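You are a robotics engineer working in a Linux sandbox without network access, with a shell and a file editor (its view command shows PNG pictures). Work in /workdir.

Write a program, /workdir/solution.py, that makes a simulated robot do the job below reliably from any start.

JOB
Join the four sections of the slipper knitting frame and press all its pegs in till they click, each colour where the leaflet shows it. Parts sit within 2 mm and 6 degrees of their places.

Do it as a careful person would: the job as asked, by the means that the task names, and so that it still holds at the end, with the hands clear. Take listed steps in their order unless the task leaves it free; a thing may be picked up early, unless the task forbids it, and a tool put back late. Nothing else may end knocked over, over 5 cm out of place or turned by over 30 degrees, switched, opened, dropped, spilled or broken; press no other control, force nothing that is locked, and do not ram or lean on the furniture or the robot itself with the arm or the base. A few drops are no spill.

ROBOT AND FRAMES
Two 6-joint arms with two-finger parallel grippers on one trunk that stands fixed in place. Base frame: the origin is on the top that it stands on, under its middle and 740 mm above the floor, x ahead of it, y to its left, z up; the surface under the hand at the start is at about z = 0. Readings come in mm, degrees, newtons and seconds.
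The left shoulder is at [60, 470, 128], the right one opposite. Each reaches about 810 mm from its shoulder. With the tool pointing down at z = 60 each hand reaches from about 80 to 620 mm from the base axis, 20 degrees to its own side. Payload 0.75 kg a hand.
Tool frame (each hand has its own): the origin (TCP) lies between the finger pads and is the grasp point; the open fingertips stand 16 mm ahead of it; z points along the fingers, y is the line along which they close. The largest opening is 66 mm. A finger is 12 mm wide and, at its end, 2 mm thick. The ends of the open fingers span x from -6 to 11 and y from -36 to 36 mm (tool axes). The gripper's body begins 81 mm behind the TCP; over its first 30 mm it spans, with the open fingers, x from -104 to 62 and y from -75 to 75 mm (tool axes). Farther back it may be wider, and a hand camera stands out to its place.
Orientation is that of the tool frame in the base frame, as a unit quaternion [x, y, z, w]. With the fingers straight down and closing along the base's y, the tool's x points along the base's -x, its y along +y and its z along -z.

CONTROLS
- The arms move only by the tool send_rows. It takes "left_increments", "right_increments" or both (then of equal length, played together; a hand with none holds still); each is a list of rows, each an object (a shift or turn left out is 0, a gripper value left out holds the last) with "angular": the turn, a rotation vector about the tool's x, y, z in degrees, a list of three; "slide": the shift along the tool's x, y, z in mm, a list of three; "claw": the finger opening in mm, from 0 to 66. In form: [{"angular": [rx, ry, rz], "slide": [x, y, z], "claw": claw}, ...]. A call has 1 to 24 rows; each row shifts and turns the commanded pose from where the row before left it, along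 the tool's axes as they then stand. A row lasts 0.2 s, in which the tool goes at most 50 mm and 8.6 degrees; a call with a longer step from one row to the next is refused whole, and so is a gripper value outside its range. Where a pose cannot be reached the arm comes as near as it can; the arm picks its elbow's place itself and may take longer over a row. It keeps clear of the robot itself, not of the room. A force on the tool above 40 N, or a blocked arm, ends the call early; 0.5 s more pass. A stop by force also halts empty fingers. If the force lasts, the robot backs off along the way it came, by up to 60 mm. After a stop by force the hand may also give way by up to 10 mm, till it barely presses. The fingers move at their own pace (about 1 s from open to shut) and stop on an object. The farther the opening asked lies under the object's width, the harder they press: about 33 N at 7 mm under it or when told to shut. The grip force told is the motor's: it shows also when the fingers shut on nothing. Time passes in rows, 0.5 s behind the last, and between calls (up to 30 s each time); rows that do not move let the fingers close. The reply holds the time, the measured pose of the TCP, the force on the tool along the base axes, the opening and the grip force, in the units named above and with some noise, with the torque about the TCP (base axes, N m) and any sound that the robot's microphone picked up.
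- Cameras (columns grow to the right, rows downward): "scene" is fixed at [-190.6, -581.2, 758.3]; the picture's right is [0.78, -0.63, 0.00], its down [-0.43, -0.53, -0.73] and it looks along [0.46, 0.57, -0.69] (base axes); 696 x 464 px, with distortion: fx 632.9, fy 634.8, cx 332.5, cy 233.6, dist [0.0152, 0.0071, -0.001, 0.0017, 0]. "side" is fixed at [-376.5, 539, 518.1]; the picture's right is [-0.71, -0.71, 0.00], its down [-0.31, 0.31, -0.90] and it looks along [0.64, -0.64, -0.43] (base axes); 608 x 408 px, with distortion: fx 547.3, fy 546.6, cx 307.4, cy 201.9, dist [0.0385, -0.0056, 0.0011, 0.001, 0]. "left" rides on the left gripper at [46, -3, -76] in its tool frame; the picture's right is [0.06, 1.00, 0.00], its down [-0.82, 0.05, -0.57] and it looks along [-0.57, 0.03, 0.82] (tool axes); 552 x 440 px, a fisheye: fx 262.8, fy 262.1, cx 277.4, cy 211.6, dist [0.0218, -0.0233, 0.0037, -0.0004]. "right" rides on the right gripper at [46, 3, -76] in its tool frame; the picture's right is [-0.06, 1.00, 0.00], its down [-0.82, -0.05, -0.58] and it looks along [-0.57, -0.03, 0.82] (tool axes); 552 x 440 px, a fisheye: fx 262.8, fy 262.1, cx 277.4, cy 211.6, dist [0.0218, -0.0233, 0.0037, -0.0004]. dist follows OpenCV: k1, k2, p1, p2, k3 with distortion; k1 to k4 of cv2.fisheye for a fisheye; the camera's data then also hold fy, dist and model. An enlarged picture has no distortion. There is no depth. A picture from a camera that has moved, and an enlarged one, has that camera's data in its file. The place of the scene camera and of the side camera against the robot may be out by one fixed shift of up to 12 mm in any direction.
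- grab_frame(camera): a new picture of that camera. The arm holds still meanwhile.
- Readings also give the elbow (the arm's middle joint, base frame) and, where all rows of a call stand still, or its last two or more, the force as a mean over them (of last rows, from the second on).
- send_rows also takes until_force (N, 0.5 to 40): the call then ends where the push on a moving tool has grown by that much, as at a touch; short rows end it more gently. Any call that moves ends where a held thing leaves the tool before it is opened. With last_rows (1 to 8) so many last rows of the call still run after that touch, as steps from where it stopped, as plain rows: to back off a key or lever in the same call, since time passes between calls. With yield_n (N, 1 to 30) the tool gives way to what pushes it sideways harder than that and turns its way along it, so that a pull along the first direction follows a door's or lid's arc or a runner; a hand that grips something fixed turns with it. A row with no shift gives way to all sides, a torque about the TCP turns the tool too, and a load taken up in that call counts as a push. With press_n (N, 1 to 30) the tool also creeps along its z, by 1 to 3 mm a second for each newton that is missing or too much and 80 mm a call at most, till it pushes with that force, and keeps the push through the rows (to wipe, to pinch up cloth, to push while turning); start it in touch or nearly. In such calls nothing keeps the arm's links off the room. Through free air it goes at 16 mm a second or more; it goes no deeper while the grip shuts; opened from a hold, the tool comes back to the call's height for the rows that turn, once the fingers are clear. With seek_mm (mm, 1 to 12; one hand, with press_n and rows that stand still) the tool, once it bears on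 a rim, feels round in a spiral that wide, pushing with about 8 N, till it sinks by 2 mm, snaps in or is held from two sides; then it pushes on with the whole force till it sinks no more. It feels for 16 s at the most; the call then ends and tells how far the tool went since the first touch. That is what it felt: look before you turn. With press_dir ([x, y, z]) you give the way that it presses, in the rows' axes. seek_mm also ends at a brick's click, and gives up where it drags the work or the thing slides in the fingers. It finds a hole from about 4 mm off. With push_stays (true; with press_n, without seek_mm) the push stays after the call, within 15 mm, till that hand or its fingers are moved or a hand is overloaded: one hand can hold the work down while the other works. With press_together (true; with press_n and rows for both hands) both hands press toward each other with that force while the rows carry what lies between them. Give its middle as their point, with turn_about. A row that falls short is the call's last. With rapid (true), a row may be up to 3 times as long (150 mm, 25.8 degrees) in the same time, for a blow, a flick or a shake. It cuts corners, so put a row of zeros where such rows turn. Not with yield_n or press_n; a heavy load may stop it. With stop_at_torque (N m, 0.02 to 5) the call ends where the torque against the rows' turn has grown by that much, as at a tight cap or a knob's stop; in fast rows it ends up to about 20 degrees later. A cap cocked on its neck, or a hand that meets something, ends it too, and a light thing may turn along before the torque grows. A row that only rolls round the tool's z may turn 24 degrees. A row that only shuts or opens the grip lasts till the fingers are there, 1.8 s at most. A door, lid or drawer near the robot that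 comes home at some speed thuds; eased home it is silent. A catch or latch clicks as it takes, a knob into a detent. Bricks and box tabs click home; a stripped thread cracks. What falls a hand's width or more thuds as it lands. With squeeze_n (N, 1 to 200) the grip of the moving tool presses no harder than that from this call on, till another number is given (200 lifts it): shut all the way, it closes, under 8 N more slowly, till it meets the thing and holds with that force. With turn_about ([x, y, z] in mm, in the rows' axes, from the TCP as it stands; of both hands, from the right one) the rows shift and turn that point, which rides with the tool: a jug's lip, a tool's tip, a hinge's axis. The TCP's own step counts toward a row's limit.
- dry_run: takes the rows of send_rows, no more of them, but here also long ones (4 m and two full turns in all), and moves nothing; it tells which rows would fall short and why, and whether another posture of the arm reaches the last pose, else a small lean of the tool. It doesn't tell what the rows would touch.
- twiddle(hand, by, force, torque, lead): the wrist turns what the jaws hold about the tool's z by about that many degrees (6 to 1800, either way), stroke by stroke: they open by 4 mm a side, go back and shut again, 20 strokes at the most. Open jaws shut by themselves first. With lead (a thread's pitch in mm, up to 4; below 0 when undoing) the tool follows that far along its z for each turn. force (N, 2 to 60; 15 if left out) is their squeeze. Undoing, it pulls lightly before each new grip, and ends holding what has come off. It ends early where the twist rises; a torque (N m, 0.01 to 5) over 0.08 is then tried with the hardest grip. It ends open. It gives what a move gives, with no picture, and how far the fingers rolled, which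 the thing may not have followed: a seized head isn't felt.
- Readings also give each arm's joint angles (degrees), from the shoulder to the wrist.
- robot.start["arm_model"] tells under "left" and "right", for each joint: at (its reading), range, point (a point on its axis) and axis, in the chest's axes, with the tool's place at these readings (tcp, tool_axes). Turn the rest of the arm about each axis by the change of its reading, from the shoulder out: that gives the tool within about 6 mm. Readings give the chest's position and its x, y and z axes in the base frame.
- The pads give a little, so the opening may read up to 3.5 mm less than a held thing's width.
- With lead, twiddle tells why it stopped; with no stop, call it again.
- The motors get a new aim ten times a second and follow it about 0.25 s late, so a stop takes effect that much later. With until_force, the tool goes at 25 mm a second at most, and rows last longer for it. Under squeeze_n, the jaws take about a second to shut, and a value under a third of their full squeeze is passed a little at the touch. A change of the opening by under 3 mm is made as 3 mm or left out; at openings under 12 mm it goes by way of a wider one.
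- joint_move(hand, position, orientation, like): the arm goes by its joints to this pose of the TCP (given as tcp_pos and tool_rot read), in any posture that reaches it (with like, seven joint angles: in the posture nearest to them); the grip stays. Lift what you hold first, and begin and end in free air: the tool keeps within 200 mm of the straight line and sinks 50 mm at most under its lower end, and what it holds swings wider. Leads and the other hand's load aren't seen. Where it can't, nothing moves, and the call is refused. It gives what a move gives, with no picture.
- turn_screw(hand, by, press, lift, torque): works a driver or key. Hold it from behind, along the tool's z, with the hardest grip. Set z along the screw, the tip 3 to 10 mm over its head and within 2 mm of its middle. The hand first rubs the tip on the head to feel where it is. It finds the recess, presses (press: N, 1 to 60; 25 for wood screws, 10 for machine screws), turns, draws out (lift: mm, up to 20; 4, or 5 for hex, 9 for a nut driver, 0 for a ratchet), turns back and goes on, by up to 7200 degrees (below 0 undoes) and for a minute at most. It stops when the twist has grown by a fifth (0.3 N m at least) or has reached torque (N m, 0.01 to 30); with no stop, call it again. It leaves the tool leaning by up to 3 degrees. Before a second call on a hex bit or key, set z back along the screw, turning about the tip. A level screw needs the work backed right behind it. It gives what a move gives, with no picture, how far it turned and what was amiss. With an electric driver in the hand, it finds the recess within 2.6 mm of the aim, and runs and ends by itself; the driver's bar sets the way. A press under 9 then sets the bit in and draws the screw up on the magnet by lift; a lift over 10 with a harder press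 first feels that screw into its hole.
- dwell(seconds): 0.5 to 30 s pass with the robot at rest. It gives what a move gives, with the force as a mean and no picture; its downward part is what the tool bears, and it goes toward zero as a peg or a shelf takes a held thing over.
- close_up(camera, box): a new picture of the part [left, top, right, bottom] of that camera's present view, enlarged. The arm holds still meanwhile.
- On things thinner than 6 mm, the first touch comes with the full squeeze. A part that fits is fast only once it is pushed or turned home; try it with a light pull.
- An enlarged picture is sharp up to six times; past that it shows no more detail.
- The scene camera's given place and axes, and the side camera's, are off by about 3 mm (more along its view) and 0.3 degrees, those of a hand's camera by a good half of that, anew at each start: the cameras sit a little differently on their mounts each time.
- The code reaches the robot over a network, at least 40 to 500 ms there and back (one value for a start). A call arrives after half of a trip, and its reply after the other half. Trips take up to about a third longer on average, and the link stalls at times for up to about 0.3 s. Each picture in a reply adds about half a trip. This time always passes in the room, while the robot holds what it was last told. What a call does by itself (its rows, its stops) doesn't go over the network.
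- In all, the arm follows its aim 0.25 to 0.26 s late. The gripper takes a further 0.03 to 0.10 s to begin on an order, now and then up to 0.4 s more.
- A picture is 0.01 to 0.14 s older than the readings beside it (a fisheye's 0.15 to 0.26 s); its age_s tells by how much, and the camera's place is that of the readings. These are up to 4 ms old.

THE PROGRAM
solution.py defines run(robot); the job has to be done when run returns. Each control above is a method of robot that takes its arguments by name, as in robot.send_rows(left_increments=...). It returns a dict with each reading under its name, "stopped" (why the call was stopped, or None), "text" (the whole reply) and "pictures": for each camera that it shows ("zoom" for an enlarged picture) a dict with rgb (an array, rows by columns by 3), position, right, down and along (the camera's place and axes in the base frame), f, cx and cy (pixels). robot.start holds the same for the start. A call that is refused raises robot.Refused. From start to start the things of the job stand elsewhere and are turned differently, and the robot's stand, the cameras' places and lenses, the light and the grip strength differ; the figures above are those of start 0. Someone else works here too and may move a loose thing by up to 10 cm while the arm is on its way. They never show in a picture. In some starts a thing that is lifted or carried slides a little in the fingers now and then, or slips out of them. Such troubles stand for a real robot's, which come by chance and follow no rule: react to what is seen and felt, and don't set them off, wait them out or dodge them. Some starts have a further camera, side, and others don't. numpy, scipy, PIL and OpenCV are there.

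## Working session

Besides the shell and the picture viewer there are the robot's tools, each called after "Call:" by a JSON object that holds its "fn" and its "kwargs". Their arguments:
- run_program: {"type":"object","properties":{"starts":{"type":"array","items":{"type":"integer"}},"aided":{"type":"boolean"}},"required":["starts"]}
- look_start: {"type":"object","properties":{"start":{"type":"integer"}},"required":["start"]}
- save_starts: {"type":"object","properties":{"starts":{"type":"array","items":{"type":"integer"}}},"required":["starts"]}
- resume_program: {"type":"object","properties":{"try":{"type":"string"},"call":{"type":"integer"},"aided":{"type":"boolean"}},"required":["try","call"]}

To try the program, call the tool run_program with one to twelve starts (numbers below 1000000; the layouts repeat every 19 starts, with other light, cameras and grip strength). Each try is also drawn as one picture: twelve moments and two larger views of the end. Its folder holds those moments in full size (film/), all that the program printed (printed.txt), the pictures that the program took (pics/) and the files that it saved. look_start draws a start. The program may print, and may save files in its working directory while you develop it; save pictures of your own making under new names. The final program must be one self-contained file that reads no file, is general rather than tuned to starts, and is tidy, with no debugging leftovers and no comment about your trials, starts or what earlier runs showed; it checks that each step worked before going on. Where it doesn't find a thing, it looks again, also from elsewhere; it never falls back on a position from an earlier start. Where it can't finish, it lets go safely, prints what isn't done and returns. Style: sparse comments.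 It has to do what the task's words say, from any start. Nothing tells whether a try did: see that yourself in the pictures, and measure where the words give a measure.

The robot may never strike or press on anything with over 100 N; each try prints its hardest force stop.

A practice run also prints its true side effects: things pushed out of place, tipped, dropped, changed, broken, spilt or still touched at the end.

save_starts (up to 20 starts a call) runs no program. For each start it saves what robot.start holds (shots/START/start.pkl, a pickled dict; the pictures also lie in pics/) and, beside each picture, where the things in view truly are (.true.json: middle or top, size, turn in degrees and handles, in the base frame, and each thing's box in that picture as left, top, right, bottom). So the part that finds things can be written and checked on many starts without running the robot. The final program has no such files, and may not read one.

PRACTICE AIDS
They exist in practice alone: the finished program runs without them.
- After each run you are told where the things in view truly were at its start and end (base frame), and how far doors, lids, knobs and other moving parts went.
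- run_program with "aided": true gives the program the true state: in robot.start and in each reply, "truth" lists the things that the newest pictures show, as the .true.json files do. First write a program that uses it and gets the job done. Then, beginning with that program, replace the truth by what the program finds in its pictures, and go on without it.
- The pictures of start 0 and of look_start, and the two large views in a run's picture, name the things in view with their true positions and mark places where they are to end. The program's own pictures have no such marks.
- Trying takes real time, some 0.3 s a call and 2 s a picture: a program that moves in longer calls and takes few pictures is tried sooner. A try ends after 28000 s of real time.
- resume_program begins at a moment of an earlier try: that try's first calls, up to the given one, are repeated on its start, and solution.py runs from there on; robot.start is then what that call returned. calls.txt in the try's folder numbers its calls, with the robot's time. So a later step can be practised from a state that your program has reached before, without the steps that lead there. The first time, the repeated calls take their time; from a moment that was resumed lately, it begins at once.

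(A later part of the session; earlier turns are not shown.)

```bash
cd /workdir; cat src/c_arm.py src/d_room.py
```

```text
# ---------------------------------------------------------------- arms

SLACK = np.array([0.25, 0.55, 0.34, 0.11, 0.11, 0.3]) * DEG
STIFFNESS = np.array([3.5, 3.5, 3.8, 1.0, 1.8, 1.0]) / DEG
JOINT_LOW = np.array([-150, -95, 8, -135, 18, -168]) * DEG
JOINT_HIGH = np.array([150, 66, 165, 135, 120, 168]) * DEG
SIGHT = np.array([-np.sin(7 * DEG), 0, np.cos(7 * DEG)])
TIP = 16.0


def finger_outline(opening, sides, depths, across=(0, 1), out=(0, 1)):
    """Points of the fingers' sections at these distances behind their tips."""
    side, d, across, out = grid(sides, depths, across, out)
    taper = np.minimum(d, 62)
    low, high = -1.7 - 0.17 * taper, 8.6 + 0.28 * taper
    return np.c_[low + across * (high - low), side * (opening / 2 + out * (2 + 0.32 * taper)), TIP - d]


class Linkage:
    """Waist, shoulder, elbow and a spherical wrist; all angles are zero with the arm upright."""

    def __init__(self, model, chest):
        used = [k for k, (low, high) in enumerate(model['range']) if high - low > 10]
        back, points = np.eye(4), []
        for k in used:
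            point = np.array(model['point'][k], float)
            points.append(apply(back, point))
            R = rotation(unit(np.array(model['axis'][k], float)) * -model['at'][k] * DEG)
            back = back @ pose(R, point - R @ point)
        self.shoulder = points[1] + chest
        self.upper = (points[2] - points[1]) * [1, 0, 1]
        self.fore = points[4][2] - points[2][2]
        self.hand = apply(back, model['tcp'])[2] - points[4][2]

    def chain(self, q):
        waist = turn(2, q[..., 0])
        elbow = self.shoulder + waist @ turn(1, q[..., 1]) @ self.upper
        forearm = waist @ turn(1, q[..., 1] + q[..., 2])
        wrist = elbow + self.fore * forearm[..., 2]
        R = forearm @ turn(2, q[..., 3]) @ turn(1, q[..., 4]) @ turn(2, q[..., 5])
        return waist[..., 1], elbow, forearm, wrist, R

    def forward(self, q):
        *_, wrist, R = self.chain(q)
        return pose(R, wrist + self.hand * R[..., 2])

    def inverse(self, M):
        w = M[..., :3, 3] - self.hand * M[..., :3, 2] - self.shoulder
        a, b, d = np.linalg.norm(self.upper), self.fore, np.linalg.norm(w, axis=-1)
        waist = np.arctan2(w[..., 1], w[..., 0])
        slope = np.arccos(w[..., 2] / d)
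        upper = slope - np.arccos(np.clip((a * a + d * d - b * b) / (2 * a * d), -1, 1))
        fore = slope + np.arccos(np.clip((b * b + d * d - a * a) / (2 * b * d), -1, 1))
        shoulder = upper - np.arctan2(self.upper[0], self.upper[2])
        R = turn(1, -fore) @ turn(2, -waist) @ M[..., :3, :3]
        return np.stack([waist, shoulder, fore - shoulder, np.arctan2(R[..., 1, 2], R[..., 0, 2]),
                         np.arccos(np.clip(R[..., 2, 2], -1, 1)),
                         np.arctan2(R[..., 2, 1], -R[..., 2, 0])], -1)

    def axes(self, q):
        """Each joint's axis and a point on it."""
        pitch, elbow, forearm, wrist, R = self.chain(q)
        wrist_pitch = (forearm @ turn(2, q[..., 3]))[..., 1]
        axes = np.stack([0 * pitch + UP, pitch, pitch, forearm[..., 2], wrist_pitch, R[..., 2]], -2)
        shoulder = 0 * elbow + self.shoulder
        return axes, np.stack([shoulder, shoulder, elbow, wrist, wrist, wrist], -2)

    def weight_torques(self, q):
        """Roughly what the arm's own weight puts on each joint, in N m."""
        axes, points = self.axes(q)
        shoulder, elbow, wrist = (points[..., k, :] for k in (1, 2, 3))
        masses = [(1, 0.79, 0.26 * shoulder + 0.74 * elbow), (2, 0.73, 0.37 * elbow + 0.63 * wrist),
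                  (5, 0.71, wrist + self.chain(q)[4] @ np.array([-22.0, 0, 98]))]
        return sum((np.arange(6) <= last)
                   * (np.cross(centre[..., None, :] - points, -9.81e-3 * kg * UP) * axes).sum(-1)
                   for last, kg, centre in masses)


class Arm:
    """One arm, with a model of how its true pose differs from the one that it reads."""

    # Base pose, joint offsets, joint flex per N m, camera mount.
    SPREAD = np.r_[20, 20, 3, np.array([0.5, 0.5, 1.5, 1, 3, 3, 3, 3, 3]) * DEG,
                   np.array([0.01, 0.2, 0.3, 0.5, 0.5, 0.5]) * DEG, 1.7, 1.7, 2.2, [0.2 * DEG] * 3]

    def __init__(self, robot, side, base):
        self.robot, self.side, self.reply = robot, side, robot.start
        self.links = Linkage(robot.start['arm_model'][side], robot.start['chest position'])
        self.first_base, self.errors, self.sightings = base, np.zeros(24), []
        self.aim, self.strained = self.joints(), False
        self.mount = inv(self.read_pose()) @ Picture(robot.start['pictures'][side]).told
        self.pictures_taken = 1
        self.shoulder = apply(base, self.links.shoulder)

    def reading(self, name):
        return np.array(self.reply[f'{self.side}_{name}'], float)

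    def read_pose(self):
        *v, w = unit(self.reading('tool_rot'))
        R = rotation(2 * np.arctan2(np.linalg.norm(v), w) * unit(np.array(v)))
        return pose(R, self.reading('tcp_pos'))

    def joints(self):
        return self.links.inverse(self.read_pose())

    def bend(self, q, errors):
        return errors[6:12] + errors[12:18] * (self.links.weight_torques(q) - [0, 5, 3, 0, 0, 0])

    def true_pose(self, q, errors=None):
        errors = self.errors if errors is None else errors
        return nudge(self.first_base, errors) @ self.links.forward(q + self.bend(q, errors))

    def camera_pose(self, q, errors=None):
        errors = self.errors if errors is None else errors
        return self.true_pose(q, errors) @ nudge(self.mount, errors[18:])

    def joints_for(self, M):
        q = self.links.inverse(inv(nudge(self.first_base, self.errors)) @ M)
        return q - self.bend(q - self.bend(q, self.errors), self.errors)

    def pose(self):
        return self.true_pose(self.joints())

    def margin(self, M):
        """How far the nearest joint is from its limit at these tool poses, in degrees."""
        q = self.joints_for(M)
        bent = q[..., 2] - np.arctan2(self.links.upper[0], self.links.upper[2]) - 22 * DEG
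        return np.minimum(np.minimum(q - JOINT_LOW, JOINT_HIGH - q).min(-1), bent) / DEG

    # ------------------------------------------------------------ motion

    def send(self, aims, claw=None, **options):
        """Plays rows that take the motors' aim through these joint angles."""
        rows, last = [], self.links.forward(self.aim)
        for M in self.links.forward(np.array(aims)):
            x = offset(last, M)
            count = int(max(np.linalg.norm(x[:3]) / 48, np.linalg.norm(x[3:]) / (8.3 * DEG))) + 1
            for between in [nudge(last, x * k / count) for k in range(1, count + 1)]:
                x = offset(last, between)
                rows.append({'slide': x[:3].tolist(), 'angular': (x[3:] / DEG).tolist()})
                last = between
        if claw is not None:
            rows[0]['claw'] = float(claw)
        self.aim = aims[-1]
        for k in range(0, len(rows), 24):
            self.reply = self.robot.send_rows(**{self.side + '_increments': rows[k:k + 24]}, **options)
            if self.reply['stopped']:
                log('   stopped:', self.reply['stopped'])
                self.aim = self.joints()
                return False
        return True

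    def drive(self, goals, rest=2, **options):
        """Takes the joints through these readings; each aim leads its joint by the friction."""
        q, lead, aims = self.joints(), np.zeros(6), []
        if not self.strained:
            self.aim = (self.aim + q) / 2
        self.strained = False
        for goal in goals:
            lead = np.where(np.abs(goal - q) > 0.03 * DEG, np.sign(goal - q) * SLACK, lead)
            aims.append(goal + lead)
            q = goal
        return self.send(aims + aims[-1:] * rest + [q], **options)

    def follow(self, poses, **options):
        return self.drive(self.joints_for(np.array(poses)), **options)

    def path(self, A, B, step=30.0):
        """Poses on the straight line from A to B, turned as the joints would turn them."""
        qa, qb = self.joints_for(A), self.joints_for(B)
        count = int(max(np.linalg.norm(B[:3, 3] - A[:3, 3]) / step,
                        np.abs(qb - qa).max() / (6.5 * DEG))) + 1
        k = np.arange(1, count + 1)[:, None] / count
        R = self.true_pose(qa + k * (qb - qa))[:, :3, :3]
        return list(pose(R, A[:3, 3] + k * (B[:3, 3] - A[:3, 3])))

    def move(self, M, step=30.0, **options):
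        return self.follow(self.path(self.pose(), M, step), **options)

    def settle(self, M, within, tries=4):
        for _ in range(tries):
            if np.linalg.norm(self.pose()[:3, 3] - M[:3, 3]) < within:
                break
            self.follow([M])

    def rates(self, point):
        """How a point of the tool moves and turns for each joint, per radian."""
        q = self.joints()
        base = nudge(self.first_base, self.errors)
        axes, points = self.links.axes(q + self.bend(q, self.errors))
        axes = axes @ base[:3, :3].T
        return np.cross(axes, apply(self.pose(), point) - apply(base, points)).T, axes.T

    def landing(self, point, z):
        """Where a point of the tool comes to the height z if the shoulder alone lowers it."""
        here, velocity = apply(self.pose(), point), self.rates(point)[0][:, 1]
        return here + velocity * (z - here[2]) / velocity[2]

    def trim(self, point, by, twist=None):
        """Shifts a point's landing place a little with the wrist, whose joints stick least."""
        moves, turns = self.rates(point)
        moves = moves - np.outer(moves[:, 1], moves[2]) / moves[2, 1]
        step = np.zeros(6)
        if twist is None:
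            step[3:5] = np.linalg.solve(moves[:2, 3:5], by[:2])
        else:
            step[3:] = np.linalg.solve(np.vstack([moves[:2, 3:], turns[2, 3:]]), np.r_[by[:2], twist])
        self.drive([self.joints() + step.clip(-3 * DEG, 3 * DEG)])

    def sink(self, point, depth, **options):
        """Lowers a point of the tool with the shoulder alone; the other joints stay stuck."""
        step = np.eye(6)[1] * -depth / self.rates(point)[0][2, 1]
        q, count = self.joints(), int(abs(depth) / 2.5) + 1
        return self.drive([q + step * k / count for k in range(1, count + 1)], **options)

    def lean_on(self, point, newtons):
        """Adds a straight downward push at a point of the tool, straining each joint by its load."""
        step = -newtons * 1e-3 * self.rates(point)[0][2] / STIFFNESS
        count, self.strained = int(newtons / 3) + 1, True
        return self.send([self.aim + step * min(1, k / count) for k in range(1, count + 3)])

    def set_claw(self, opening, **options):
        self.reply = self.robot.send_rows(**{self.side + '_increments': [{'claw': float(opening)}]},
                                          **options)

    # ------------------------------------------------------------ camera

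    def picture(self, points=None):
        """A picture from the hand's camera, enlarged to just hold these points if any are given."""
        if points is None:
            data = self.robot.grab_frame(camera=self.side)['pictures'][self.side]
        else:
            whole = Picture(self.robot.start['pictures'][self.side])
            uv = whole.pixels(apply(inv(self.camera_pose(self.joints())), points))
            size = np.array(whole.free.shape[::-1])
            half = np.clip(np.ptp(uv, axis=0).max() / 2, 46, size.min() / 2)
            middle = np.clip((uv.min(0) + uv.max(0)) / 2, half, size - half)
            frame = np.r_[middle - half, middle + half].astype(int).tolist()
            data = self.robot.close_up(camera=self.side, box=frame)['pictures']['zoom']
        picture = Picture(data)
        if self.pictures_taken < 20:
            self.pictures_taken += 1
            self.mount = nudge(self.mount, offset(self.mount, inv(self.read_pose()) @ picture.told)
                               / self.pictures_taken)
        picture.joints = self.links.inverse(picture.told @ inv(self.mount))
        self.place(picture)
        self.mask_fingers(picture)
        keep(self, picture)
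        return picture

    def place(self, picture):
        picture.tool = self.true_pose(picture.joints)
        picture.camera = self.camera_pose(picture.joints)

    def mask_fingers(self, picture):
        picture.hide([apply(picture.tool, finger_outline(self.reading('opening'), [side], (d, d + 10)))
                      for side in (1, -1) for d in range(0, 80, 10)], 1.3)
        if picture.model == 'fisheye':
            v, u = np.indices(picture.free.shape) - picture.centre[::-1, None, None]
            picture.free &= (np.hypot(u, v) < 1.05 * picture.focal[0]) & (v < 0.4 * picture.focal[1])

    def sight_mat(self, picture):
        """Where the camera truly was against the mat, and how sure that is; None if not found."""
        self.place(picture)
        M, reaches = np.eye(4), (8, 6, 4, 3, 2, 2)
        if len(self.sightings) < 4:
            tilts = np.array(grid(*[np.arange(-9, 9.1, 1.2)] * 2, np.arange(-6, 6.1, 2))).T * DEG
            swings = pose(turn(0, tilts[:, 0]) @ turn(1, tilts[:, 1]) @ turn(2, tilts[:, 2]), 0 * tilts)
            M = MAT.search(picture, picture.camera @ swings @ inv(picture.camera), 6)
            reaches = (12, 10) + reaches
        M, share, information = max(
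            (picture.fit(MAT, M @ shift(y=y), (20, 20, 10, 0.05, 0.05, 0.05), reaches)
             for y in ((0, -12, 12) if len(self.sightings) < 8 else (0,))), key=lambda f: f[1])
        log('  mat', self.side, round(share, 2), offset(picture.camera, inv(M) @ picture.camera) / [1, 1, 1, DEG, DEG, DEG])
        if share < 0.55:
            return None
        camera = inv(M) @ picture.camera
        lever = jacobian(lambda x: offset(camera, nudge(np.eye(4), -x) @ camera), np.zeros(6), 1e-4)[1]
        doubt = 2 * lever @ inv(information + 1e-4 * np.eye(6)) @ lever.T
        doubt += np.diag([0.3] * 3 + [0.06 * DEG] * 3) ** 2
        return picture.joints, camera, inv(np.linalg.cholesky(doubt))

    def calibrate(self, pictures, afresh=False):
        """Fits the arm's errors to whole pictures of the mat, with or without the earlier ones."""
        found = [s for s in map(self.sight_mat, pictures) if s is not None]
        if not found:
            return
        self.sightings = found if afresh else self.sightings + found
        q, cameras, scales = (np.array(column) for column in zip(*self.sightings))

        def misses(x):
            D = inv(cameras) @ self.camera_pose(q, x * self.SPREAD)
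            twist = (D[:, [2, 0, 1], [1, 2, 0]] - D[:, [1, 2, 0], [2, 0, 1]]) / 2
            return (scales @ np.c_[D[:, :3, 3], twist][..., None]).ravel()

        x = np.zeros(24)
        for round_ in range(7):
            miss, J = jacobian(misses, x, 1e-4)
            w = np.repeat(1 / (1 + (round_ > 1) * (miss.reshape(-1, 6) ** 2).mean(1) / 4), 6)
            x -= np.linalg.solve(J.T @ (J * w[:, None]) + np.eye(24), J.T @ (w * miss) + x)
        self.errors = x * self.SPREAD
        self.misfit = np.sqrt((miss.reshape(-1, 6) ** 2).mean(1))


# ---------------------------------------------------------------- what is in the way

def block(x, y, z, step):
    """Points on the faces of a box given by its three ranges."""
    ranges = np.array([x, y, z], float)
    points = np.array(grid(*[np.linspace(a, b, int((b - a) / step) + 2) for a, b in ranges])).T
    return points[np.isclose(points[..., None], ranges).any((1, 2))]


GRIPPER_BODY = np.vstack([block((-32, 32), (-77, 77), (-98, -66), 9),
                          block((30, 63), (-13, 13), (-92, -68), 9),
                          block((-105, -30), (-25, 25), (-127, -80), 9),
                          block((-42, 42), (-42, 42), (-230, -100), 25)])


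def finger_points(opening):
    return finger_outline(opening, (-1, 1), [0, 2, 4, 7, 10, 14, 18, 24, 30, 38, 46, 55, 65, 75],
                          np.linspace(0, 1, 7), (0, 0.5, 1))


class Part:
    def __init__(self, kind, M, share=1.0):
        self.kind, self.pose, self.share = kind, M, share
        self.fitted, self.clicked, self.failures = False, False, 0
        self.grasp = self.held = None

    @property
    def shape(self):
        return SHAPES[self.kind]

    @property
    def is_peg(self):
        return isinstance(self.shape, Peg)

    @property
    def middle(self):
        return apply(self.pose, self.shape.middle)

    def solid(self):
        return apply(self.pose, self.shape.solid)

    def pieces(self):
        return [apply(self.pose, piece) for piece in self.shape.pieces]

    def gap(self):
        """How far it seems to float above the table, mat or racks."""
        solid = self.solid()
        return (solid[:, 2] - BARE.under(solid)).min()


class Relief:
    """A height map of the table with the racks and some parts, plus posts and the leaflet."""
    LOW, CELLS = np.array([-420, -620]), (800, 1240)

    def __init__(self, parts=(), posts=(), leaflet=1e4, blocks=()):
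        self.posts, self.leaflet, self.widened = posts, leaflet, {}
        blocks = [*blocks, (box(*MAT_HALF), MAT_TOP)]
        blocks += [(box(a, b) + (x, y), MAT_TOP + RACK_HEIGHT) for x, y, a, b, _ in RACKS]
        for part in parts:
            if part.is_peg:
                blocks += [(cv2.convexHull(np.float32(piece[:, :2]))[:, 0], piece[:, 2].max())
                           for piece in part.pieces()]
            else:
                blocks.append((apply(part.pose, at_height(part.shape.corners, THICK / 2))[:, :2],
                               part.solid()[:, 2].max()))
        self.height = np.zeros(self.CELLS[::-1], np.float32)
        for corners, z in sorted(blocks, key=lambda block: block[1]):
            cv2.fillPoly(self.height, [np.int32(np.round(16 * (corners - self.LOW)))], float(z), shift=4)

    def under(self, points, margin=0):
        if margin not in self.widened:
            disc = cv2.getStructuringElement(cv2.MORPH_ELLIPSE, (2 * margin + 1,) * 2)
            self.widened[margin] = cv2.dilate(self.height, disc)
        cell = np.clip(np.round(points[..., :2] - self.LOW).astype(int), 0, np.array(self.CELLS) - 1)
        return self.widened[margin][cell[..., 1], cell[..., 0]]

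    def room(self, points, margin):
        """The least free space under or beside these points."""
        z = points[..., 2]
        free = np.minimum(z - self.under(points, margin),
                          np.maximum(self.leaflet + 0.47 * z - points[..., 0], z - 270))
        for (x, y), radius, top in self.posts:
            beside = np.hypot(points[..., 0] - x, points[..., 1] - y) - radius
            free = np.minimum(free, np.maximum(beside, z - top))
        return free.min(-1)

    def hand_room(self, M, opening):
        return min(self.room(apply(M, GRIPPER_BODY), 6), self.room(apply(M, finger_points(opening)), 3))
```

```bash
cd /workdir; cat src/e_see.py src/f_job.py
```

```text
# ---------------------------------------------------------------- finding parts

BARE = Relief()
PEG_SPREAD = (1.5, 5, 5, 0.2, 0.08, 0.01)
SECTION_SPREAD = (5, 5, 2, 0.08, 0.08, 0.2)


def flat_pose(shape, xy, degrees):
    """The shape lying level with its middle over xy, at z = 0."""
    R = turn(2, degrees * DEG) @ (turn(1, np.pi / 2) if isinstance(shape, Peg) else np.eye(3))
    return pose(R, np.r_[xy, 0] - R @ shape.middle)


def upright_peg(M):
    """The same lying peg with its x axis pointing down as far as it can."""
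    y = unit(np.cross(UP, M[:3, 2]))
    return pose(np.c_[np.cross(y, M[:3, 2]), y, M[:3, 2]], M[:3, 3])


def resting_poses(shape, xy, degrees):
    """The ways in which the shape can lie there: level, or tipped over an edge."""
    M = flat_pose(shape, xy, degrees)
    to_world = planar(*xy, 0, degrees)
    points = apply(inv(to_world) @ M, shape.solid)
    support = BARE.under(apply(to_world, points))
    needed = support - points[:, 2]
    if np.ptp(support) == 0:
        return [shift(z=needed.max()) @ M]
    roll = 0 if isinstance(shape, Peg) else 0.4
    found = []
    for dx, dy in [(0, 0), (6, 0), (-6, 0), (0, 6), (0, -6)]:
        z, a, b = linprog([1, dx, dy], -np.c_[np.ones(len(points)), points[:, :2]], -needed,
                          bounds=[(None, None), (-0.4, 0.4), (-roll, roll)]).x
        if all(abs(a - a0) + abs(b - b0) > 0.05 for a0, b0, _ in found):
            found.append((a, b, to_world @ pose(rotation([b, -a, 0]), z * UP) @ inv(to_world) @ M))
    return [M for _, _, M in found]


def colour_masks(rgb):
    r, g, b = np.moveaxis(rgb.astype(np.float32) + 3, -1, 0)
    return {'teal': (g > 1.2 * r + 4) & (g > 0.87 * b),
            'purple': (r > 1.1 * g + 2) & (b > 1.2 * g + 2),
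            'orange': (r > 1.75 * b) & (g < 0.76 * r),
            'yellow': (r > 1.6 * b) & (g > 0.76 * r) & (g < 1.15 * r),
            'white': (np.minimum(np.minimum(r, g), b) > 0.68 * np.maximum(np.maximum(r, g), b))}


def colour_of(kind):
    return {'lugged': 'teal', 'plain': 'teal', 'straight': 'purple'}.get(kind, kind)


def colour_share(picture, kind, M):
    """How much of the part's visible surface at M has the right colour."""
    shape = SHAPES[kind]
    if isinstance(shape, Peg):
        x, y, z = grid((-2, 0, 2), (-2, 0, 2), np.arange(STEM + 1, shape.length - 2, 2))
        points = np.c_[x, y, z]
    else:
        points = at_height(shape.rim - 2 * shape.normals, THICK)
    uv = picture.project(apply(M, points))
    uv = uv[picture.shows(uv)]
    if len(uv) < 5:
        return 0.0
    return colour_masks(picture.sample(picture.smooth, uv[None]))[colour_of(kind)].mean()


class TopView:
    """A picture laid flat on the plane at one height, with x along its columns."""

    def __init__(self, picture, centre, half, z, step):
        self.picture, self.z, self.step = picture, z, step
        self.low = np.array(centre[:2]) - half
        y, x = np.meshgrid(*[np.arange(0, 2 * half, step)] * 2, indexing='ij')
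        self.uv = picture.project(np.stack([x + self.low[0], y + self.low[1], 0 * x + z], -1))
        self.seen = picture.shows(self.uv)

    def match(self, layers, templates, count, least, apart):
        """The best separate places of the turned templates, as (score, xy, degrees)."""
        angles = list(templates)
        scores = np.array([sum(cv2.filter2D(layer, -1, kernel, borderType=cv2.BORDER_CONSTANT)
                               for layer, kernel in zip(layers, templates[a])) for a in angles])
        best, found = scores.max(0), []
        while len(found) < count and best.max() > least:
            v, u = np.unravel_index(best.argmax(), best.shape)
            found.append((best[v, u], self.low + self.step * np.array([u, v]),
                          angles[scores[:, v, u].argmax()]))
            cv2.circle(best, (int(u), int(v)), int(apart / self.step), 0, -1)
        return found

    def on_ray(self, xy, z):
        """Where the line of sight through a point of this plane passes another height."""
        eye = self.picture.camera[:3, 3]
        return eye[:2] + (xy - eye[:2]) * (eye[2] - z) / (eye[2] - self.z)


@lru_cache(None)
def edge_templates(kind, step):
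    shape, templates = SHAPES[kind], {}
    size = int(30 / step)
    for degrees in range(0, 360, 6):
        M = flat_pose(shape, (0, 0), degrees)
        points, tangents, weights = shape.contour(apply(inv(M), 300 * UP))
        cells = np.round(apply(M, points)[:, :2] / step).astype(int) + size
        tangents = tangents @ M[:3, :3].T
        doubled = -(tangents[:, 0] + 1j * tangents[:, 1]) ** 2 * weights * (np.abs(tangents[:, 2]) < 0.6)
        kernel = np.zeros((2 * size + 1,) * 2, complex)
        np.add.at(kernel, (cells[:, 1], cells[:, 0]), doubled / np.abs(doubled).sum())
        templates[degrees] = kernel.real.astype(np.float32), kernel.imag.astype(np.float32)
    return templates


@lru_cache(None)
def area_templates(kind, step):
    shape, templates = SHAPES[kind], {}
    y, x = np.meshgrid(*[np.arange(-int(62 / step), int(62 / step) + 1) * step] * 2, indexing='ij')
    for degrees in range(0, 180 if kind == 'straight' else 360, 5):
        M = inv(flat_pose(shape, (0, 0), degrees))
        inside = shape.covers(apply(M, np.stack([x, y, 0 * x], -1))[..., :2]).astype(np.float32)
        around = cv2.dilate(inside, np.ones((2 * int(5 / step) + 1,) * 2)) - inside
        templates[degrees] = [(inside - 0.6 * around) / inside.sum()]
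    return templates


def peg_candidates(picture, centre, half):
    view = TopView(picture, centre, half, MAT_TOP + PEG_RADIUS - 1, 0.6)
    image = picture.sample(picture.channels, view.uv)
    slope = cv2.Sobel(image, -1, 1, 0, scale=1 / 8) + 1j * cv2.Sobel(image, -1, 0, 1, scale=1 / 8)
    doubled = (slope ** 2).sum(2) / (4 * image[..., 0] + 16)
    nearby = cv2.GaussianBlur(np.abs(doubled), (0, 0), 2.0)
    doubled *= view.seen / (nearby + np.abs(doubled) + 6 * np.median(np.abs(doubled)[view.seen]))
    layers = [cv2.GaussianBlur(part.astype(np.float32), (0, 0), 0.7) for part in (doubled.real, doubled.imag)]
    found = [('white', *hit) for hit in view.match(layers, edge_templates('white', 0.6), 14, 0.17, 8)]
    yellow = (colour_masks(picture.sample(picture.smooth, view.uv))['yellow'] & view.seen).astype(np.uint8)
    yellow = cv2.dilate(cv2.erode(yellow, np.ones((6, 6))), np.ones((40, 40)))
    if yellow.any():
        found += [('yellow', *hit) for hit in
                  view.match([layer * yellow for layer in layers], edge_templates('yellow', 0.6), 3, 0.15, 5)]
    for kind, score, xy, degrees in found:
        xy = view.on_ray(xy, floor_height(xy) + PEG_RADIUS)
        poses = [M for flip in (0, 180) for M in resting_poses(
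            SHAPES[kind], xy + (flip > 0) * -5 * np.array([np.cos(degrees * DEG), np.sin(degrees * DEG)]),
            degrees + flip)]
        if kind == 'white' and colour_share(picture, 'orange', poses[0]) > 0.4:
            kind = 'orange'
        if colour_share(picture, kind, poses[0]) > 0.4:
            yield kind, poses


def section_candidates(picture, centre, half):
    view = TopView(picture, centre, half + 20, MAT_TOP + THICK / 2, 1.5)
    masks = colour_masks(picture.sample(picture.smooth, view.uv))
    for kind in ('lugged', 'plain', 'straight'):
        layer = (masks[colour_of(kind)] & view.seen).astype(np.float32)
        if layer.sum() > 200:
            for score, xy, degrees in view.match([layer], area_templates(kind, 1.5), 3, 0.45, 14):
                xy = view.on_ray(xy, floor_height(xy) + THICK / 2)
                yield kind, [M for a in (0, -7, 7) for M in resting_poses(SHAPES[kind], xy, degrees + a)]


def narrowing(picture, point, play):
    """Edge search ranges in pixels, from play mm at this point down to the finest."""
    distance = np.linalg.norm(point - picture.camera[:3, 3])
    return np.round(np.geomspace(max(play * picture.focal[0] / distance, 4), 2, 7))


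def fit_part(picture, kind, guesses, play=3.0):
    """The part near the best of these poses; play is how far they may be off, in mm."""
    shape = SHAPES[kind]
    spread = PEG_SPREAD if isinstance(shape, Peg) else SECTION_SPREAD
    reaches = narrowing(picture, apply(guesses[0], shape.middle), play)
    best = None
    for guess in guesses:
        M, share, _ = picture.fit(shape, guess, spread, reaches)
        if best is None or share > best.share:
            best = Part(kind, M, share)
        if share > 0.93:
            break
    if best.is_peg and best.pose[2, 2] < 0.7:
        best.pose = upright_peg(best.pose)
    return best


def follow_part(picture, kind, M, play=3.0):
    """Refits a part that should still be at about M."""
    part = fit_part(picture, kind, [M], play)
    if part.share < 0.8:
        moves = [shift(x, y) @ M for x, y in arc(play, 0, 300, 6)]
        part = max(part, fit_part(picture, kind, moves, play), key=lambda p: p.share)
    part.share *= colour_share(picture, kind, part.pose) > 0.5
    mark(picture, kind, part.pose, part.share)
    return part


def seen_share(picture, part):
    return picture.shows(picture.project(part.solid())).mean()


def clash(a, b):
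    """Whether two parts take up the same room."""
    if np.linalg.norm(a.middle - b.middle) > 80:
        return False
    if a.is_peg and not b.is_peg:
        a, b = b, a
    if b.is_peg:
        core = np.linspace(3, b.shape.length - 3, 12)[:, None] * UP
    else:
        core = at_height(b.shape.rim - 2.5 * b.shape.normals, THICK / 2)
    x, y, z = apply(inv(a.pose) @ b.pose, core).T
    if a.is_peg:
        return (np.hypot(x, y) < a.shape.radius(z) + 1.5).mean() > 0.2
    return (a.shape.covers(np.c_[x, y]) & (z > 0) & (z < THICK)).mean() > 0.25


def detect(picture, centre, half):
    """The loose parts that the picture shows whole, within half of the centre."""
    found = []
    for kind, guesses in [*section_candidates(picture, centre, half), *peg_candidates(picture, centre, half)]:
        if seen_share(picture, Part(kind, guesses[0])) < 0.7:
            continue
        part = fit_part(picture, kind, guesses, 2.0 if isinstance(SHAPES[kind], Peg) else 4.0)
        if (part.share > 0.68 and colour_share(picture, kind, part.pose) > 0.6
                and seen_share(picture, part) > 0.75 and part.gap() > -5):
            found.append(part)
    kept = []
    for part in sorted(found, key=lambda p: -p.share - 0.04 * (p.kind == 'lugged')):
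        if not any(clash(part, other) for other in kept):
            kept.append(part)
            mark(picture, part.kind, part.pose, part.share)
    return kept


# ---------------------------------------------------------------- looking about and travelling

LEAFLET = 165.0
TILE = 95.0


class Setback(Exception):
    """A step did not work out and has to be tried afresh."""


def square(point, half):
    return at_height(box(half, half), 0) + point


def around(points, margin):
    return np.vstack([points + margin * k * e for e in np.eye(3) for k in (1, -1)])


class Workbench:
    """The two arms and what is known of the parts."""

    def __init__(self, robot):
        self.robot, self.parts = robot, []
        views = [Picture(robot.start['pictures'][name]) for name in ('scene', 'side')
                 if name in robot.start['pictures']]
        base = inv(max((locate_mat(view) for view in views), key=lambda found: found[1])[0])
        self.arms = [Arm(robot, side, base) for side in ('left', 'right')]
        self.posts = [(base[:2, 3], 70, 100), (base[:2, 3], 45, 1000)]
        self.posts += [(arm.shoulder[:2], 105, 75) for arm in self.arms]

    def relief(self, without=(), blocks=()):
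        reach = max([LEAFLET] + [part.solid()[:, 0].max() + 8 for part in without])
        return Relief([p for p in self.parts if p not in without], self.posts, reach, blocks)

    def loose(self, kind=None):
        return [p for p in self.parts if not p.fitted and kind in (None, p.kind)]

    def missing(self, kind):
        return KIT[kind] - sum(p.kind == kind for p in self.parts)

    def other(self, arm):
        return self.arms[arm is self.arms[0]]

    def travel(self, arm, goal, load=None, claw=None, rest=2):
        """Goes to a pose through free air, with or without a part in the hand."""
        relief, start = self.relief(), arm.pose()
        body = [GRIPPER_BODY, finger_points(max(arm.reading('opening'), claw or 0))]
        body = np.vstack(body + ([apply(load.held, load.shape.solid[::3])] if load else []))

        def room(poses):
            poses = np.array(poses)
            return np.minimum(relief.room(apply_all(poses, body), 12), 20 + 5 * arm.margin(poses))

        def route(lift, aside):
            height = max(start[2, 3], goal[2, 3]) + lift
            A, B = (shift(z=height - M[2, 3]) @ M if lift else M for M in (start, goal))
            across = arm.path(A, B)
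            bow = aside * np.sin(np.pi * np.arange(1, len(across) + 1) / len(across))
            across = [shift(x=b) @ M for b, M in zip(bow, across)]
            return across, (arm.path(start, A) + across + arm.path(B, goal) if lift else across)

        near = np.linalg.norm(offset(start, goal) * [1, 1, 1, 100, 100, 100]) < 50
        needed = min(14, room([start, goal]).min() - 2) if near else 14
        best = None
        for lift, aside in [(0, 0), (1, 0), (15, 0), (30, 0), (50, 0), (20, -50), (20, 50), (80, 0),
                            (80, -90), (80, 90), (140, 0), (140, -90), (140, 90)]:
            across, poses = route(lift, aside)
            free = room(across).min()
            if best is None or free > best[0] + 3:
                best = free, poses
            if free >= needed:
                best = free, poses
                break
        else:
            log('   tight route', best[0], needed)
        if not arm.follow(best[1], rest=rest, claw=claw):
            raise Setback('the arm was stopped on its way')

    def park(self, arm):
        place = arm.shoulder * [1, 1, 0] + [210, 0, 230]
        if np.linalg.norm(arm.pose()[:3, 3] - place) > 40:
            self.travel(arm, pose(pointing(0), place), rest=0)

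    def viewpoint(self, arm, point, distance, like=None):
        """A free tool pose that sees the point from above, or at about the yaw and tilt in like."""
        yaw, tilt, lean = grid(np.arange(-180, 180, 15), np.arange(-45, 46, 7.5), np.arange(-30, 31, 10))
        R = pointing(yaw, tilt, lean)
        sight = R @ SIGHT
        poses = pose(R, point - distance * sight - R @ arm.mount[:3, 3])
        margin = arm.margin(poses)
        cost = np.arccos(-sight[:, 2]) / DEG + 0.5 * np.maximum(0, 15 - margin)
        if like is None:
            cost += 0.04 * np.abs(arm.joints_for(poses) - arm.joints()).max(1) / DEG
        else:
            cost = 0.2 * cost + 0.5 * np.abs(wrap(yaw - like[0])) + np.abs(tilt - like[1])
        relief = self.relief()
        for k in np.argsort(cost):
            if margin[k] > 3 and relief.hand_room(poses[k], 66) > 20:
                return poses[k]
        return None

    def go_and_see(self, arm, point, distance, like=None):
        M = self.viewpoint(arm, point, distance, like)
        if M is not None:
            self.park(self.other(arm))
            self.travel(arm, M, claw=66)
        return M is not None

    def tiles(self, arm):
        spots = [np.array([x, y, MAT_TOP]) for y in np.arange(-375, 376, 150) for x in (-105, 20, 145)]
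        mine = [s for s in spots if np.linalg.norm(s - arm.shoulder)
                <= np.linalg.norm(s - self.other(arm).shoulder)]
        return sorted(mine, key=lambda s: (-np.linalg.norm(s[1] - arm.shoulder[1]),
                                           s[0] * (-1) ** round(s[1] / 150 - 0.5)))

    def survey(self, arm):
        """Calibrates the arm against the mat while it photographs its side of the table."""
        side = np.sign(arm.shoulder[1])
        wholes, pictures = [], []
        for y, yaw, tilt, distance in [(150, 0, 7, 320), (210, 50, 30, 300), (120, -60, 25, 280),
                                       (170, -90, -35, 260), (150, 90, -35, 260), (100, 90, 45, 240),
                                       (230, -130, 7, 220), (230, 130, 7, 220)]:
            if self.go_and_see(arm, np.array([0, side * y, MAT_TOP]), distance, (side * (yaw - 45), tilt)):
                wholes.append(arm.picture())
                arm.calibrate(wholes[-1:])
        for spot in self.tiles(arm):
            if self.go_and_see(arm, spot, 290):
                wholes.append(arm.picture())
                arm.calibrate(wholes[-1:])
                pictures.append((arm.picture(square(spot, TILE)), spot))
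        arm.calibrate(wholes, afresh=True)
        log('calibrated', arm.side, arm.errors / np.r_[1, 1, 1, [DEG] * 15, 1, 1, 1, [DEG] * 3], arm.misfit)
        for picture, spot in pictures:
            arm.place(picture)
            self.note(picture, spot)

    def note(self, picture, centre):
        """Brings the list of loose parts up to date with a picture."""
        picture = picture.behind([p for p in self.parts if p.fitted])
        found = detect(picture, centre, TILE + 15)
        for old in self.loose():
            if (seen_share(picture, old) > 0.95 and not any(clash(new, old) for new in found)
                    and follow_part(picture, old.kind, old.pose).share < 0.5):
                log('   gone', old.kind, old.middle)
                self.parts.remove(old)
        for new in found:
            rivals = [old for old in self.parts if clash(new, old)]
            if all(new.share > old.share - 0.1 and not old.fitted for old in rivals):
                new.failures = max([0] + [old.failures for old in rivals])
                self.parts = [p for p in self.parts if p not in rivals] + [new]

    def look(self, point, distance=270, like=None):
        point = np.r_[point[:2], MAT_TOP]
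        for arm in sorted(self.arms, key=lambda arm: np.linalg.norm(point - arm.shoulder)
                          + 0.3 * np.linalg.norm(point - arm.pose()[:3, 3])):
            if self.go_and_see(arm, point, distance, like):
                self.note(arm.picture(square(point, TILE)), point)
                return

    def seek(self, kind, point):
        """Looks for a part that has gone from this point, in widening rings round it."""
        log('seek', kind, point)
        for step in [(0, 0)] + arc(105, 0, 300, 6) + arc(220, 0, 320, 9):
            if self.missing(kind) <= 0:
                return
            spot = point[:2] + step
            if -260 < spot[0] < 220 and abs(spot[1]) < 480:
                self.look(spot)

    def search_everywhere(self, kind, attempt):
        """Goes over the whole table again, from other angles each time."""
        for arm in self.arms:
            for spot in self.tiles(arm):
                if self.loose(kind):
                    return
                self.look(spot + [30, 60, 0] * np.array([(-1) ** attempt, attempt % 3 - 1, 0]), 250,
                          (heading(spot - arm.shoulder) + 70 * (attempt % 3 - 1), 7 - 15 * (attempt % 2)))
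```

```bash
cd /workdir; cat src/g_hand.py dev/hooks.py dev/ex.py dev/dv.py dev/vw.py
```

```text
# ---------------------------------------------------------------- picking up and putting down

HOVER = 45.0


class Grasp:
    """The tool's pose in a part's frame, the part's width there, and how far to open for it."""

    def __init__(self, arm, part, local, width, opening, aside, goal):
        self.arm, self.part, self.local, self.goal = arm, part, local, goal
        self.width, self.opening, self.aside, self.cost = width, opening, aside, 0.0

    def tool(self):
        return self.part.pose @ self.local @ shift(y=self.aside)


def tips_below(R, contact):
    """How far the fingertips reach below a point of the tool."""
    return -((finger_outline(9, [1], [0]) * [1, 0, 1] - contact) @ R.T)[:, 2].min()


def peg_hold(along, yaw, tilt, lean=0.0):
    """The tool at a lying peg's axis, with its tips just off the surface."""
    R = pointing(yaw, tilt, lean)
    contact, depth = np.array([3.8 - tilt / 10, 0, 11]), 5.0 - abs(tilt) / 40
    level = pose(R, [along, 0, 0] - R @ contact + (tips_below(R, contact) - depth) * UP)
    return pose(turn(1, -np.pi / 2), [0, 0, 0]) @ level


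def holds(part):
    """The ways to hold a part from above, as (tool pose in its frame, width, cost)."""
    tilts = [(0, 0), (-15, 2), (15, 2), (-30, 5), (30, 5)]
    if part.is_peg:
        n = part.shape.length
        places = [(26.5, 0), (22, 1), (31, 1)] if n > 40 else [(20.5, 0)]
        for yaw in (0, 180):
            for tilt, tilt_cost in tilts:
                for lean, lean_cost in [(0, 0), (-14, 3), (14, 3)]:
                    for along, cost in places:
                        yield peg_hold(along, yaw, tilt, lean), 12.2, cost + tilt_cost + lean_cost
                yield peg_hold(n / 2, yaw + 90, tilt), n, 14 + tilt_cost
        return
    if part.kind == 'straight':
        places = [(x, 0, 0, 22.3, abs(x) / 8) for x in (0, -9, 9)]
    else:
        angles = (0, -25, 25, -45, 45) if part.kind == 'plain' else (-33, 33, -48, 48)
        places = [(RING * np.cos(a * DEG), RING * np.sin(a * DEG), a + 90, 23.5, abs(a) / 15) for a in angles]
        places += [(56, 0, 0, 18, 4)] if part.kind == 'lugged' else []
    for x, y, direction, width, cost in places:
        for yaw in (0, 180):
            for tilt, tilt_cost in tilts:
                R, contact = pointing(direction + yaw, tilt), np.array([3.8, 0, 9.0])
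                height = tips_below(R, contact) + 3.5
                yield pose(R, [x, y, height] - R @ contact), width, cost + 2 * tilt_cost


def crowding(relief, M, opening):
    """A cost for fingers that come down on or close to something."""
    points = apply(M, finger_points(opening))
    floor = BARE.under(points).clip(0, MAT_TOP)
    height = np.maximum(points[:, 2], floor)
    return 8 * max(0, (floor - points[:, 2]).max() - 1.5) + sum(
        cost * np.clip((relief.under(points, margin) - height).max() / 3, 0, 1)
        for margin, cost in [(0, 25), (1, 8), (3, 4)])


def reach_costs(arm, relief, poses):
    """Costs for tool poses near the joints' limits or near something; infinite beyond them."""
    margin = np.min([arm.margin(M) for M in (poses, poses @ shift(z=-HOVER), shift(z=35) @ poses)], 0)
    room = np.zeros(len(poses))
    room[margin > 1] = relief.room(apply_all(poses[margin > 1], GRIPPER_BODY), 5)
    return np.where(room > 2, 0.3 * np.maximum(0, 12 - margin) + 0.4 * np.maximum(0, 14 - room), np.inf)


class Handler(Workbench):
    load = None

    def best_grasp(self, arm, part, ways, goals=None, goal_costs=0):
        """The cheapest of these ways to take the part such that it can be put at one of the goals."""
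        relief, best = self.relief(without=[part]), None
        ways = list(ways)
        costs = np.array([way[2] for way in ways], float)
        costs += np.random.default_rng(part.failures).uniform(0, 4 * part.failures, len(ways))
        costs += reach_costs(arm, relief, part.pose @ np.array([way[0] for way in ways]))
        for k in np.argsort(costs):
            (local, width, _), cost, goal = ways[k], costs[k], None
            if cost >= (best.cost if best else np.inf):
                break
            if goals is not None:
                extra = goal_costs + reach_costs(arm, relief, goals @ local)
                cost, goal = cost + extra.min(), goals[extra.argmin()]
            for spare, aside, tight in [(14, 0, 0), (9, 0, 1.5), (9, -2, 4), (9, 2, 4), (5, 0, 5),
                                        (6, -2.5, 9), (6, 2.5, 9)]:
                if cost + tight < (best.cost if best else np.inf):
                    grasp = Grasp(arm, part, local, width, width + spare, aside, goal)
                    grasp.cost = cost + tight + crowding(relief, grasp.tool(), grasp.opening)
                    if best is None or grasp.cost < best.cost:
                        best = grasp
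        return best

    def refit(self, arm, part):
        """Looks closely at a loose part from where the hand is; finds it anew if it has gone."""
        picture = arm.picture(around(part.solid(), 8))
        found = follow_part(picture, part.kind, part.pose)
        log('  refit', part.kind, round(found.share, 2), found.middle, found.middle - part.middle)
        if found.share < 0.6 or found.gap() < -4:
            self.parts.remove(part)
            self.seek(part.kind, part.middle)
            raise Setback(f'the {part.kind} part was not where it had been')
        part.pose = found.pose

    def check_load(self, arm, picture=None):
        """Measures how the part sits in the fingers."""
        part = self.load
        if arm.reading('opening') < 3:
            raise Setback(f'the {part.kind} part is not in the fingers')
        picture = picture or arm.picture(around(apply(arm.pose() @ part.held, part.shape.solid), 6))
        found = follow_part(picture, part.kind, picture.tool @ part.held)
        if found.share < 0.75:
            pads = shift(3.8, 0, 10)
            slid = [picture.tool @ pads @ pose(turn(1, a * DEG), [x, 0, z]) @ inv(pads) @ part.held
                    for a, x, z in product((0, -12, 12, -25, 25), (0, -5, 5), (0, 5))]
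            found = max(found, fit_part(picture, part.kind, slid), key=lambda p: p.share)
        log('  in hand', part.kind, round(found.share, 2), offset(inv(part.held), inv(found.pose) @ picture.tool) / [1, 1, 1, DEG, DEG, DEG])
        if found.share < 0.55:
            raise Setback(f'the {part.kind} part sits badly in the fingers')
        part.pose, part.held = found.pose, inv(picture.tool) @ found.pose

    def take(self, grasp):
        arm, part = grasp.arm, grasp.part
        log('take', part.kind, part.middle, arm.side, 'cost', round(grasp.cost, 1), grasp.opening, grasp.aside)
        part.failures += 1
        self.park(self.other(arm))
        for _ in range(3):
            planned = grasp.tool()
            self.travel(arm, planned @ shift(z=-HOVER), claw=min(66, grasp.width + 22))
            self.refit(arm, part)
            if np.linalg.norm(offset(planned, grasp.tool()) * [1, 1, 1, 40, 40, 40]) < 10:
                break
        M = grasp.tool()
        above = shift(z=13 if part.is_peg else 18) @ M
        arm.move(above, claw=grasp.opening)
        arm.settle(above, 1.3, 3)
        arm.move(M, step=5)
        arm.settle(M, 1.3, 2)
        log('  at grasp', arm.pose()[:3, 3] - M[:3, 3], arm.reading('contact_force'))
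        if arm.pose()[2, 3] > M[2, 3] + 3.5:
            raise Setback('the fingers came down on something')
        arm.set_claw(0)
        part.grasp, part.held = grasp, inv(arm.pose()) @ part.pose
        part.held[1, 3] = inv(grasp.local)[1, 3]
        self.parts.remove(part)
        self.load = part
        arm.move(shift(z=30) @ arm.pose(), step=10, rest=1)
        log('  opening', arm.reading('opening'), arm.reading('gripper_force'))
        self.check_load(arm)

    def let_go(self, back):
        """Opens the fingers a little and draws them out along this shift."""
        part, arm, self.load = self.load, self.load.grasp.arm, None
        part.pose = arm.pose() @ part.held
        self.parts.append(part)
        arm.set_claw(part.grasp.width + 7)
        arm.move(shift(*back) @ arm.pose(), step=8, rest=0)

    def laying_pose(self, goal):
        """The tool pose that lays the held part at the goal, or as nearly so as the hand can."""
        part, arm = self.load, self.load.grasp.arm
        M = goal @ inv(part.held)
        if arm.margin(M) < 0 or self.relief().room(apply(M, GRIPPER_BODY), 3) < 0:
            M = goal @ part.grasp.local
        lowest = apply(M, np.vstack([apply(part.held, part.shape.solid), finger_points(9)]))[:, 2].min()
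        return shift(z=MAT_TOP - lowest) @ M

    def put(self, goal, blind=False):
        part, arm = self.load, self.load.grasp.arm
        self.travel(arm, shift(z=30) @ self.laying_pose(goal), load=part)
        if not blind:
            self.check_load(arm)
        M = self.laying_pose(goal)
        arm.move(shift(z=6) @ M, step=12)
        arm.move(shift(z=-0.5) @ M, step=3)
        log('  down', arm.pose()[:3, 3] - M[:3, 3], arm.reading('contact_force'))
        self.let_go(22 * UP)
        part.pose = shift(z=apply(goal, part.shape.middle)[2] - part.middle[2]) @ part.pose
        arm.move(M @ shift(z=-HOVER), claw=min(66, part.grasp.width + 22))
        self.refit(arm, part)
        part.failures *= blind
import pickle as _pickle, os as _os
np.set_printoptions(precision=2, suppress=True, linewidth=200)
DEV = {'calls': 0, 't': 0, 'kept': [], 'on': False, 'notes': []}
def log(*a):
    print(f"[{DEV['calls']} {DEV['t']:.0f}]", *a, flush=True, file=DEV.get('out'))
def keep(arm, picture):
    picture.call = DEV['calls']
    DEV['kept'].append(dict(call=DEV['calls'], side=arm.side, joints=picture.joints, tool=picture.tool, camera=picture.camera,
        opening=arm.reading('opening'), data={k: v for k, v in picture.data.items() if k != 'rgb'}, marks=[]))
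    picture.marks = DEV['kept'][-1]['marks']
def mark(picture, kind, M, share=0):
    if hasattr(picture, 'marks'): picture.marks.append((kind, inv(picture.camera) @ M, share))
def checkpoint(job, name=''):
    if not DEV['on']: return
    holders = [job] + list(job.arms); robot = job.robot
    for h in holders: h.robot = None
    _pickle.dump((job, DEV['calls'], robot.start), open(f"ck_{DEV['calls']:04d}.pkl", 'wb'))
    for h in holders: h.robot = robot
    log('== checkpoint', name)
class Proxy:
    def __init__(s, robot, start=None):
        s._r = robot; s.start = start or robot.start; s.Refused = robot.Refused; s.calls = []
    def __getattr__(s, n):
        f = getattr(s._r, n)
        def g(**kw):
            r = f(**kw); DEV['calls'] += 1; DEV['t'] = r.get('t', DEV['t'])
            s.calls.append((DEV['calls'], n, kw, {k: v for k, v in r.items() if k != 'pictures'})); return r
        return g
def dev_run(robot, body, ck=None, call=None):
    import traceback, time
    DEV['on'] = True; DEV['out'] = open('log.txt', 'w'); job = None; start = None; t0 = time.time()
    if ck:
        job, DEV['calls'], start = _pickle.load(open(ck, 'rb'))
    if call: DEV['calls'] = call
    p = Proxy(robot, start)
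    if job:
        for h in [job] + list(job.arms): h.robot = p
        if 'left_tcp_pos' in robot.start:
            for a in job.arms: a.reply = robot.start
    try: body(p, job)
    except Exception: print(traceback.format_exc())
    finally:
        _pickle.dump(dict(kept=DEV['kept'], calls=p.calls, notes=DEV['notes']), open('dev.pkl', 'wb')); print('real', round(time.time() - t0), 'calls', DEV['calls'], 't', DEV['t'])
from sol import *
S=np.array([1,1,1,DEG,DEG,DEG])
def sounds(arm):
    t=arm.reply['text'];return [l for l in t.split('\n') if not l.startswith(('left_','right_','t:','chest','right j','left j'))]
def state(arm,tag,local=None,goal=None):
    F=arm.reply.get(arm.side+'_mean force',arm.reading('contact_force'))
    log(tag,'' if local is None else offset(goal,arm.pose()@local)/S,'F',np.array(F),'T',arm.reading('wrist_torque'),'open',arm.reading('opening'),sounds(arm))
import sys; sys.path.insert(0,'/workdir/dev')
from sol import *
import pickle,glob,json,os
from mont import mont
def rundir(run,start=None):
    if isinstance(run,str): return run
    return sorted(glob.glob(f'/workdir/runs/{run:03d}_start{start if start is not None else "*"}*'))[0]
def devlog(d):
    D=pickle.load(open(d+'/dev.pkl','rb'))
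    fs=sorted([f for f in glob.glob(d+'/pics/*.png') if not os.path.basename(f).startswith('000_')],key=lambda f:int(os.path.basename(f).split('_')[0]))
    for k,f in zip(D['kept'][::-1],fs[::-1]): k['file']=f
    return D
def getpic(d,k):
    f=k['file']
    p=Picture(dict(k['data'],rgb=cv2.imread(f)[:,:,::-1].copy()));p.camera=k['camera'];p.tool=k['tool'];p.joints=k['joints'];p.k=k
    return p
def draw(p,items,k=1.0,gamma=.7):
    im=cv2.resize((255*(p.rgb/255.)**gamma).astype(np.uint8),None,fx=k,fy=k,interpolation=cv2.INTER_CUBIC)
    for n,(shape,M) in enumerate(items):
        for u in p.outline(shape,M)[1]: cv2.circle(im,tuple(np.round(((u+.5)*k-.5)*8).astype(int)),6,[(255,0,0),(0,255,0),(0,128,255)][n%3],-1,cv2.LINE_AA,3)
    return im
def marked(p,k=1.0): return draw(p,[(SHAPES[kd],p.camera@M) for kd,M,s in p.k['marks']],k)
def lastck(d): return pickle.load(open(sorted(glob.glob(d+'/ck_*.pkl'))[-1],'rb'))
from dv import *
# usage: vw.py rundir call [call...]  (a-b ranges)
d=sys.argv[1];D=devlog(d);sel=[]
for a in sys.argv[2:]:
    lo,hi=(a.split('-')*2)[:2];sel+=[k for k in D['kept'] if int(lo)<=k['call']<=int(hi)]
n=len(sel);cols=min(n,3 if n<=6 else 4 if n<=12 else 6);size={1:800,2:640,3:500,4:400,6:280}[cols]
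mont([marked(getpic(d,k)) for k in sel],'a.png',cols,size,[f"{k['call']} "+' '.join(f'{m[2]:.2f}' for m in k['marks']) for k in sel])
```

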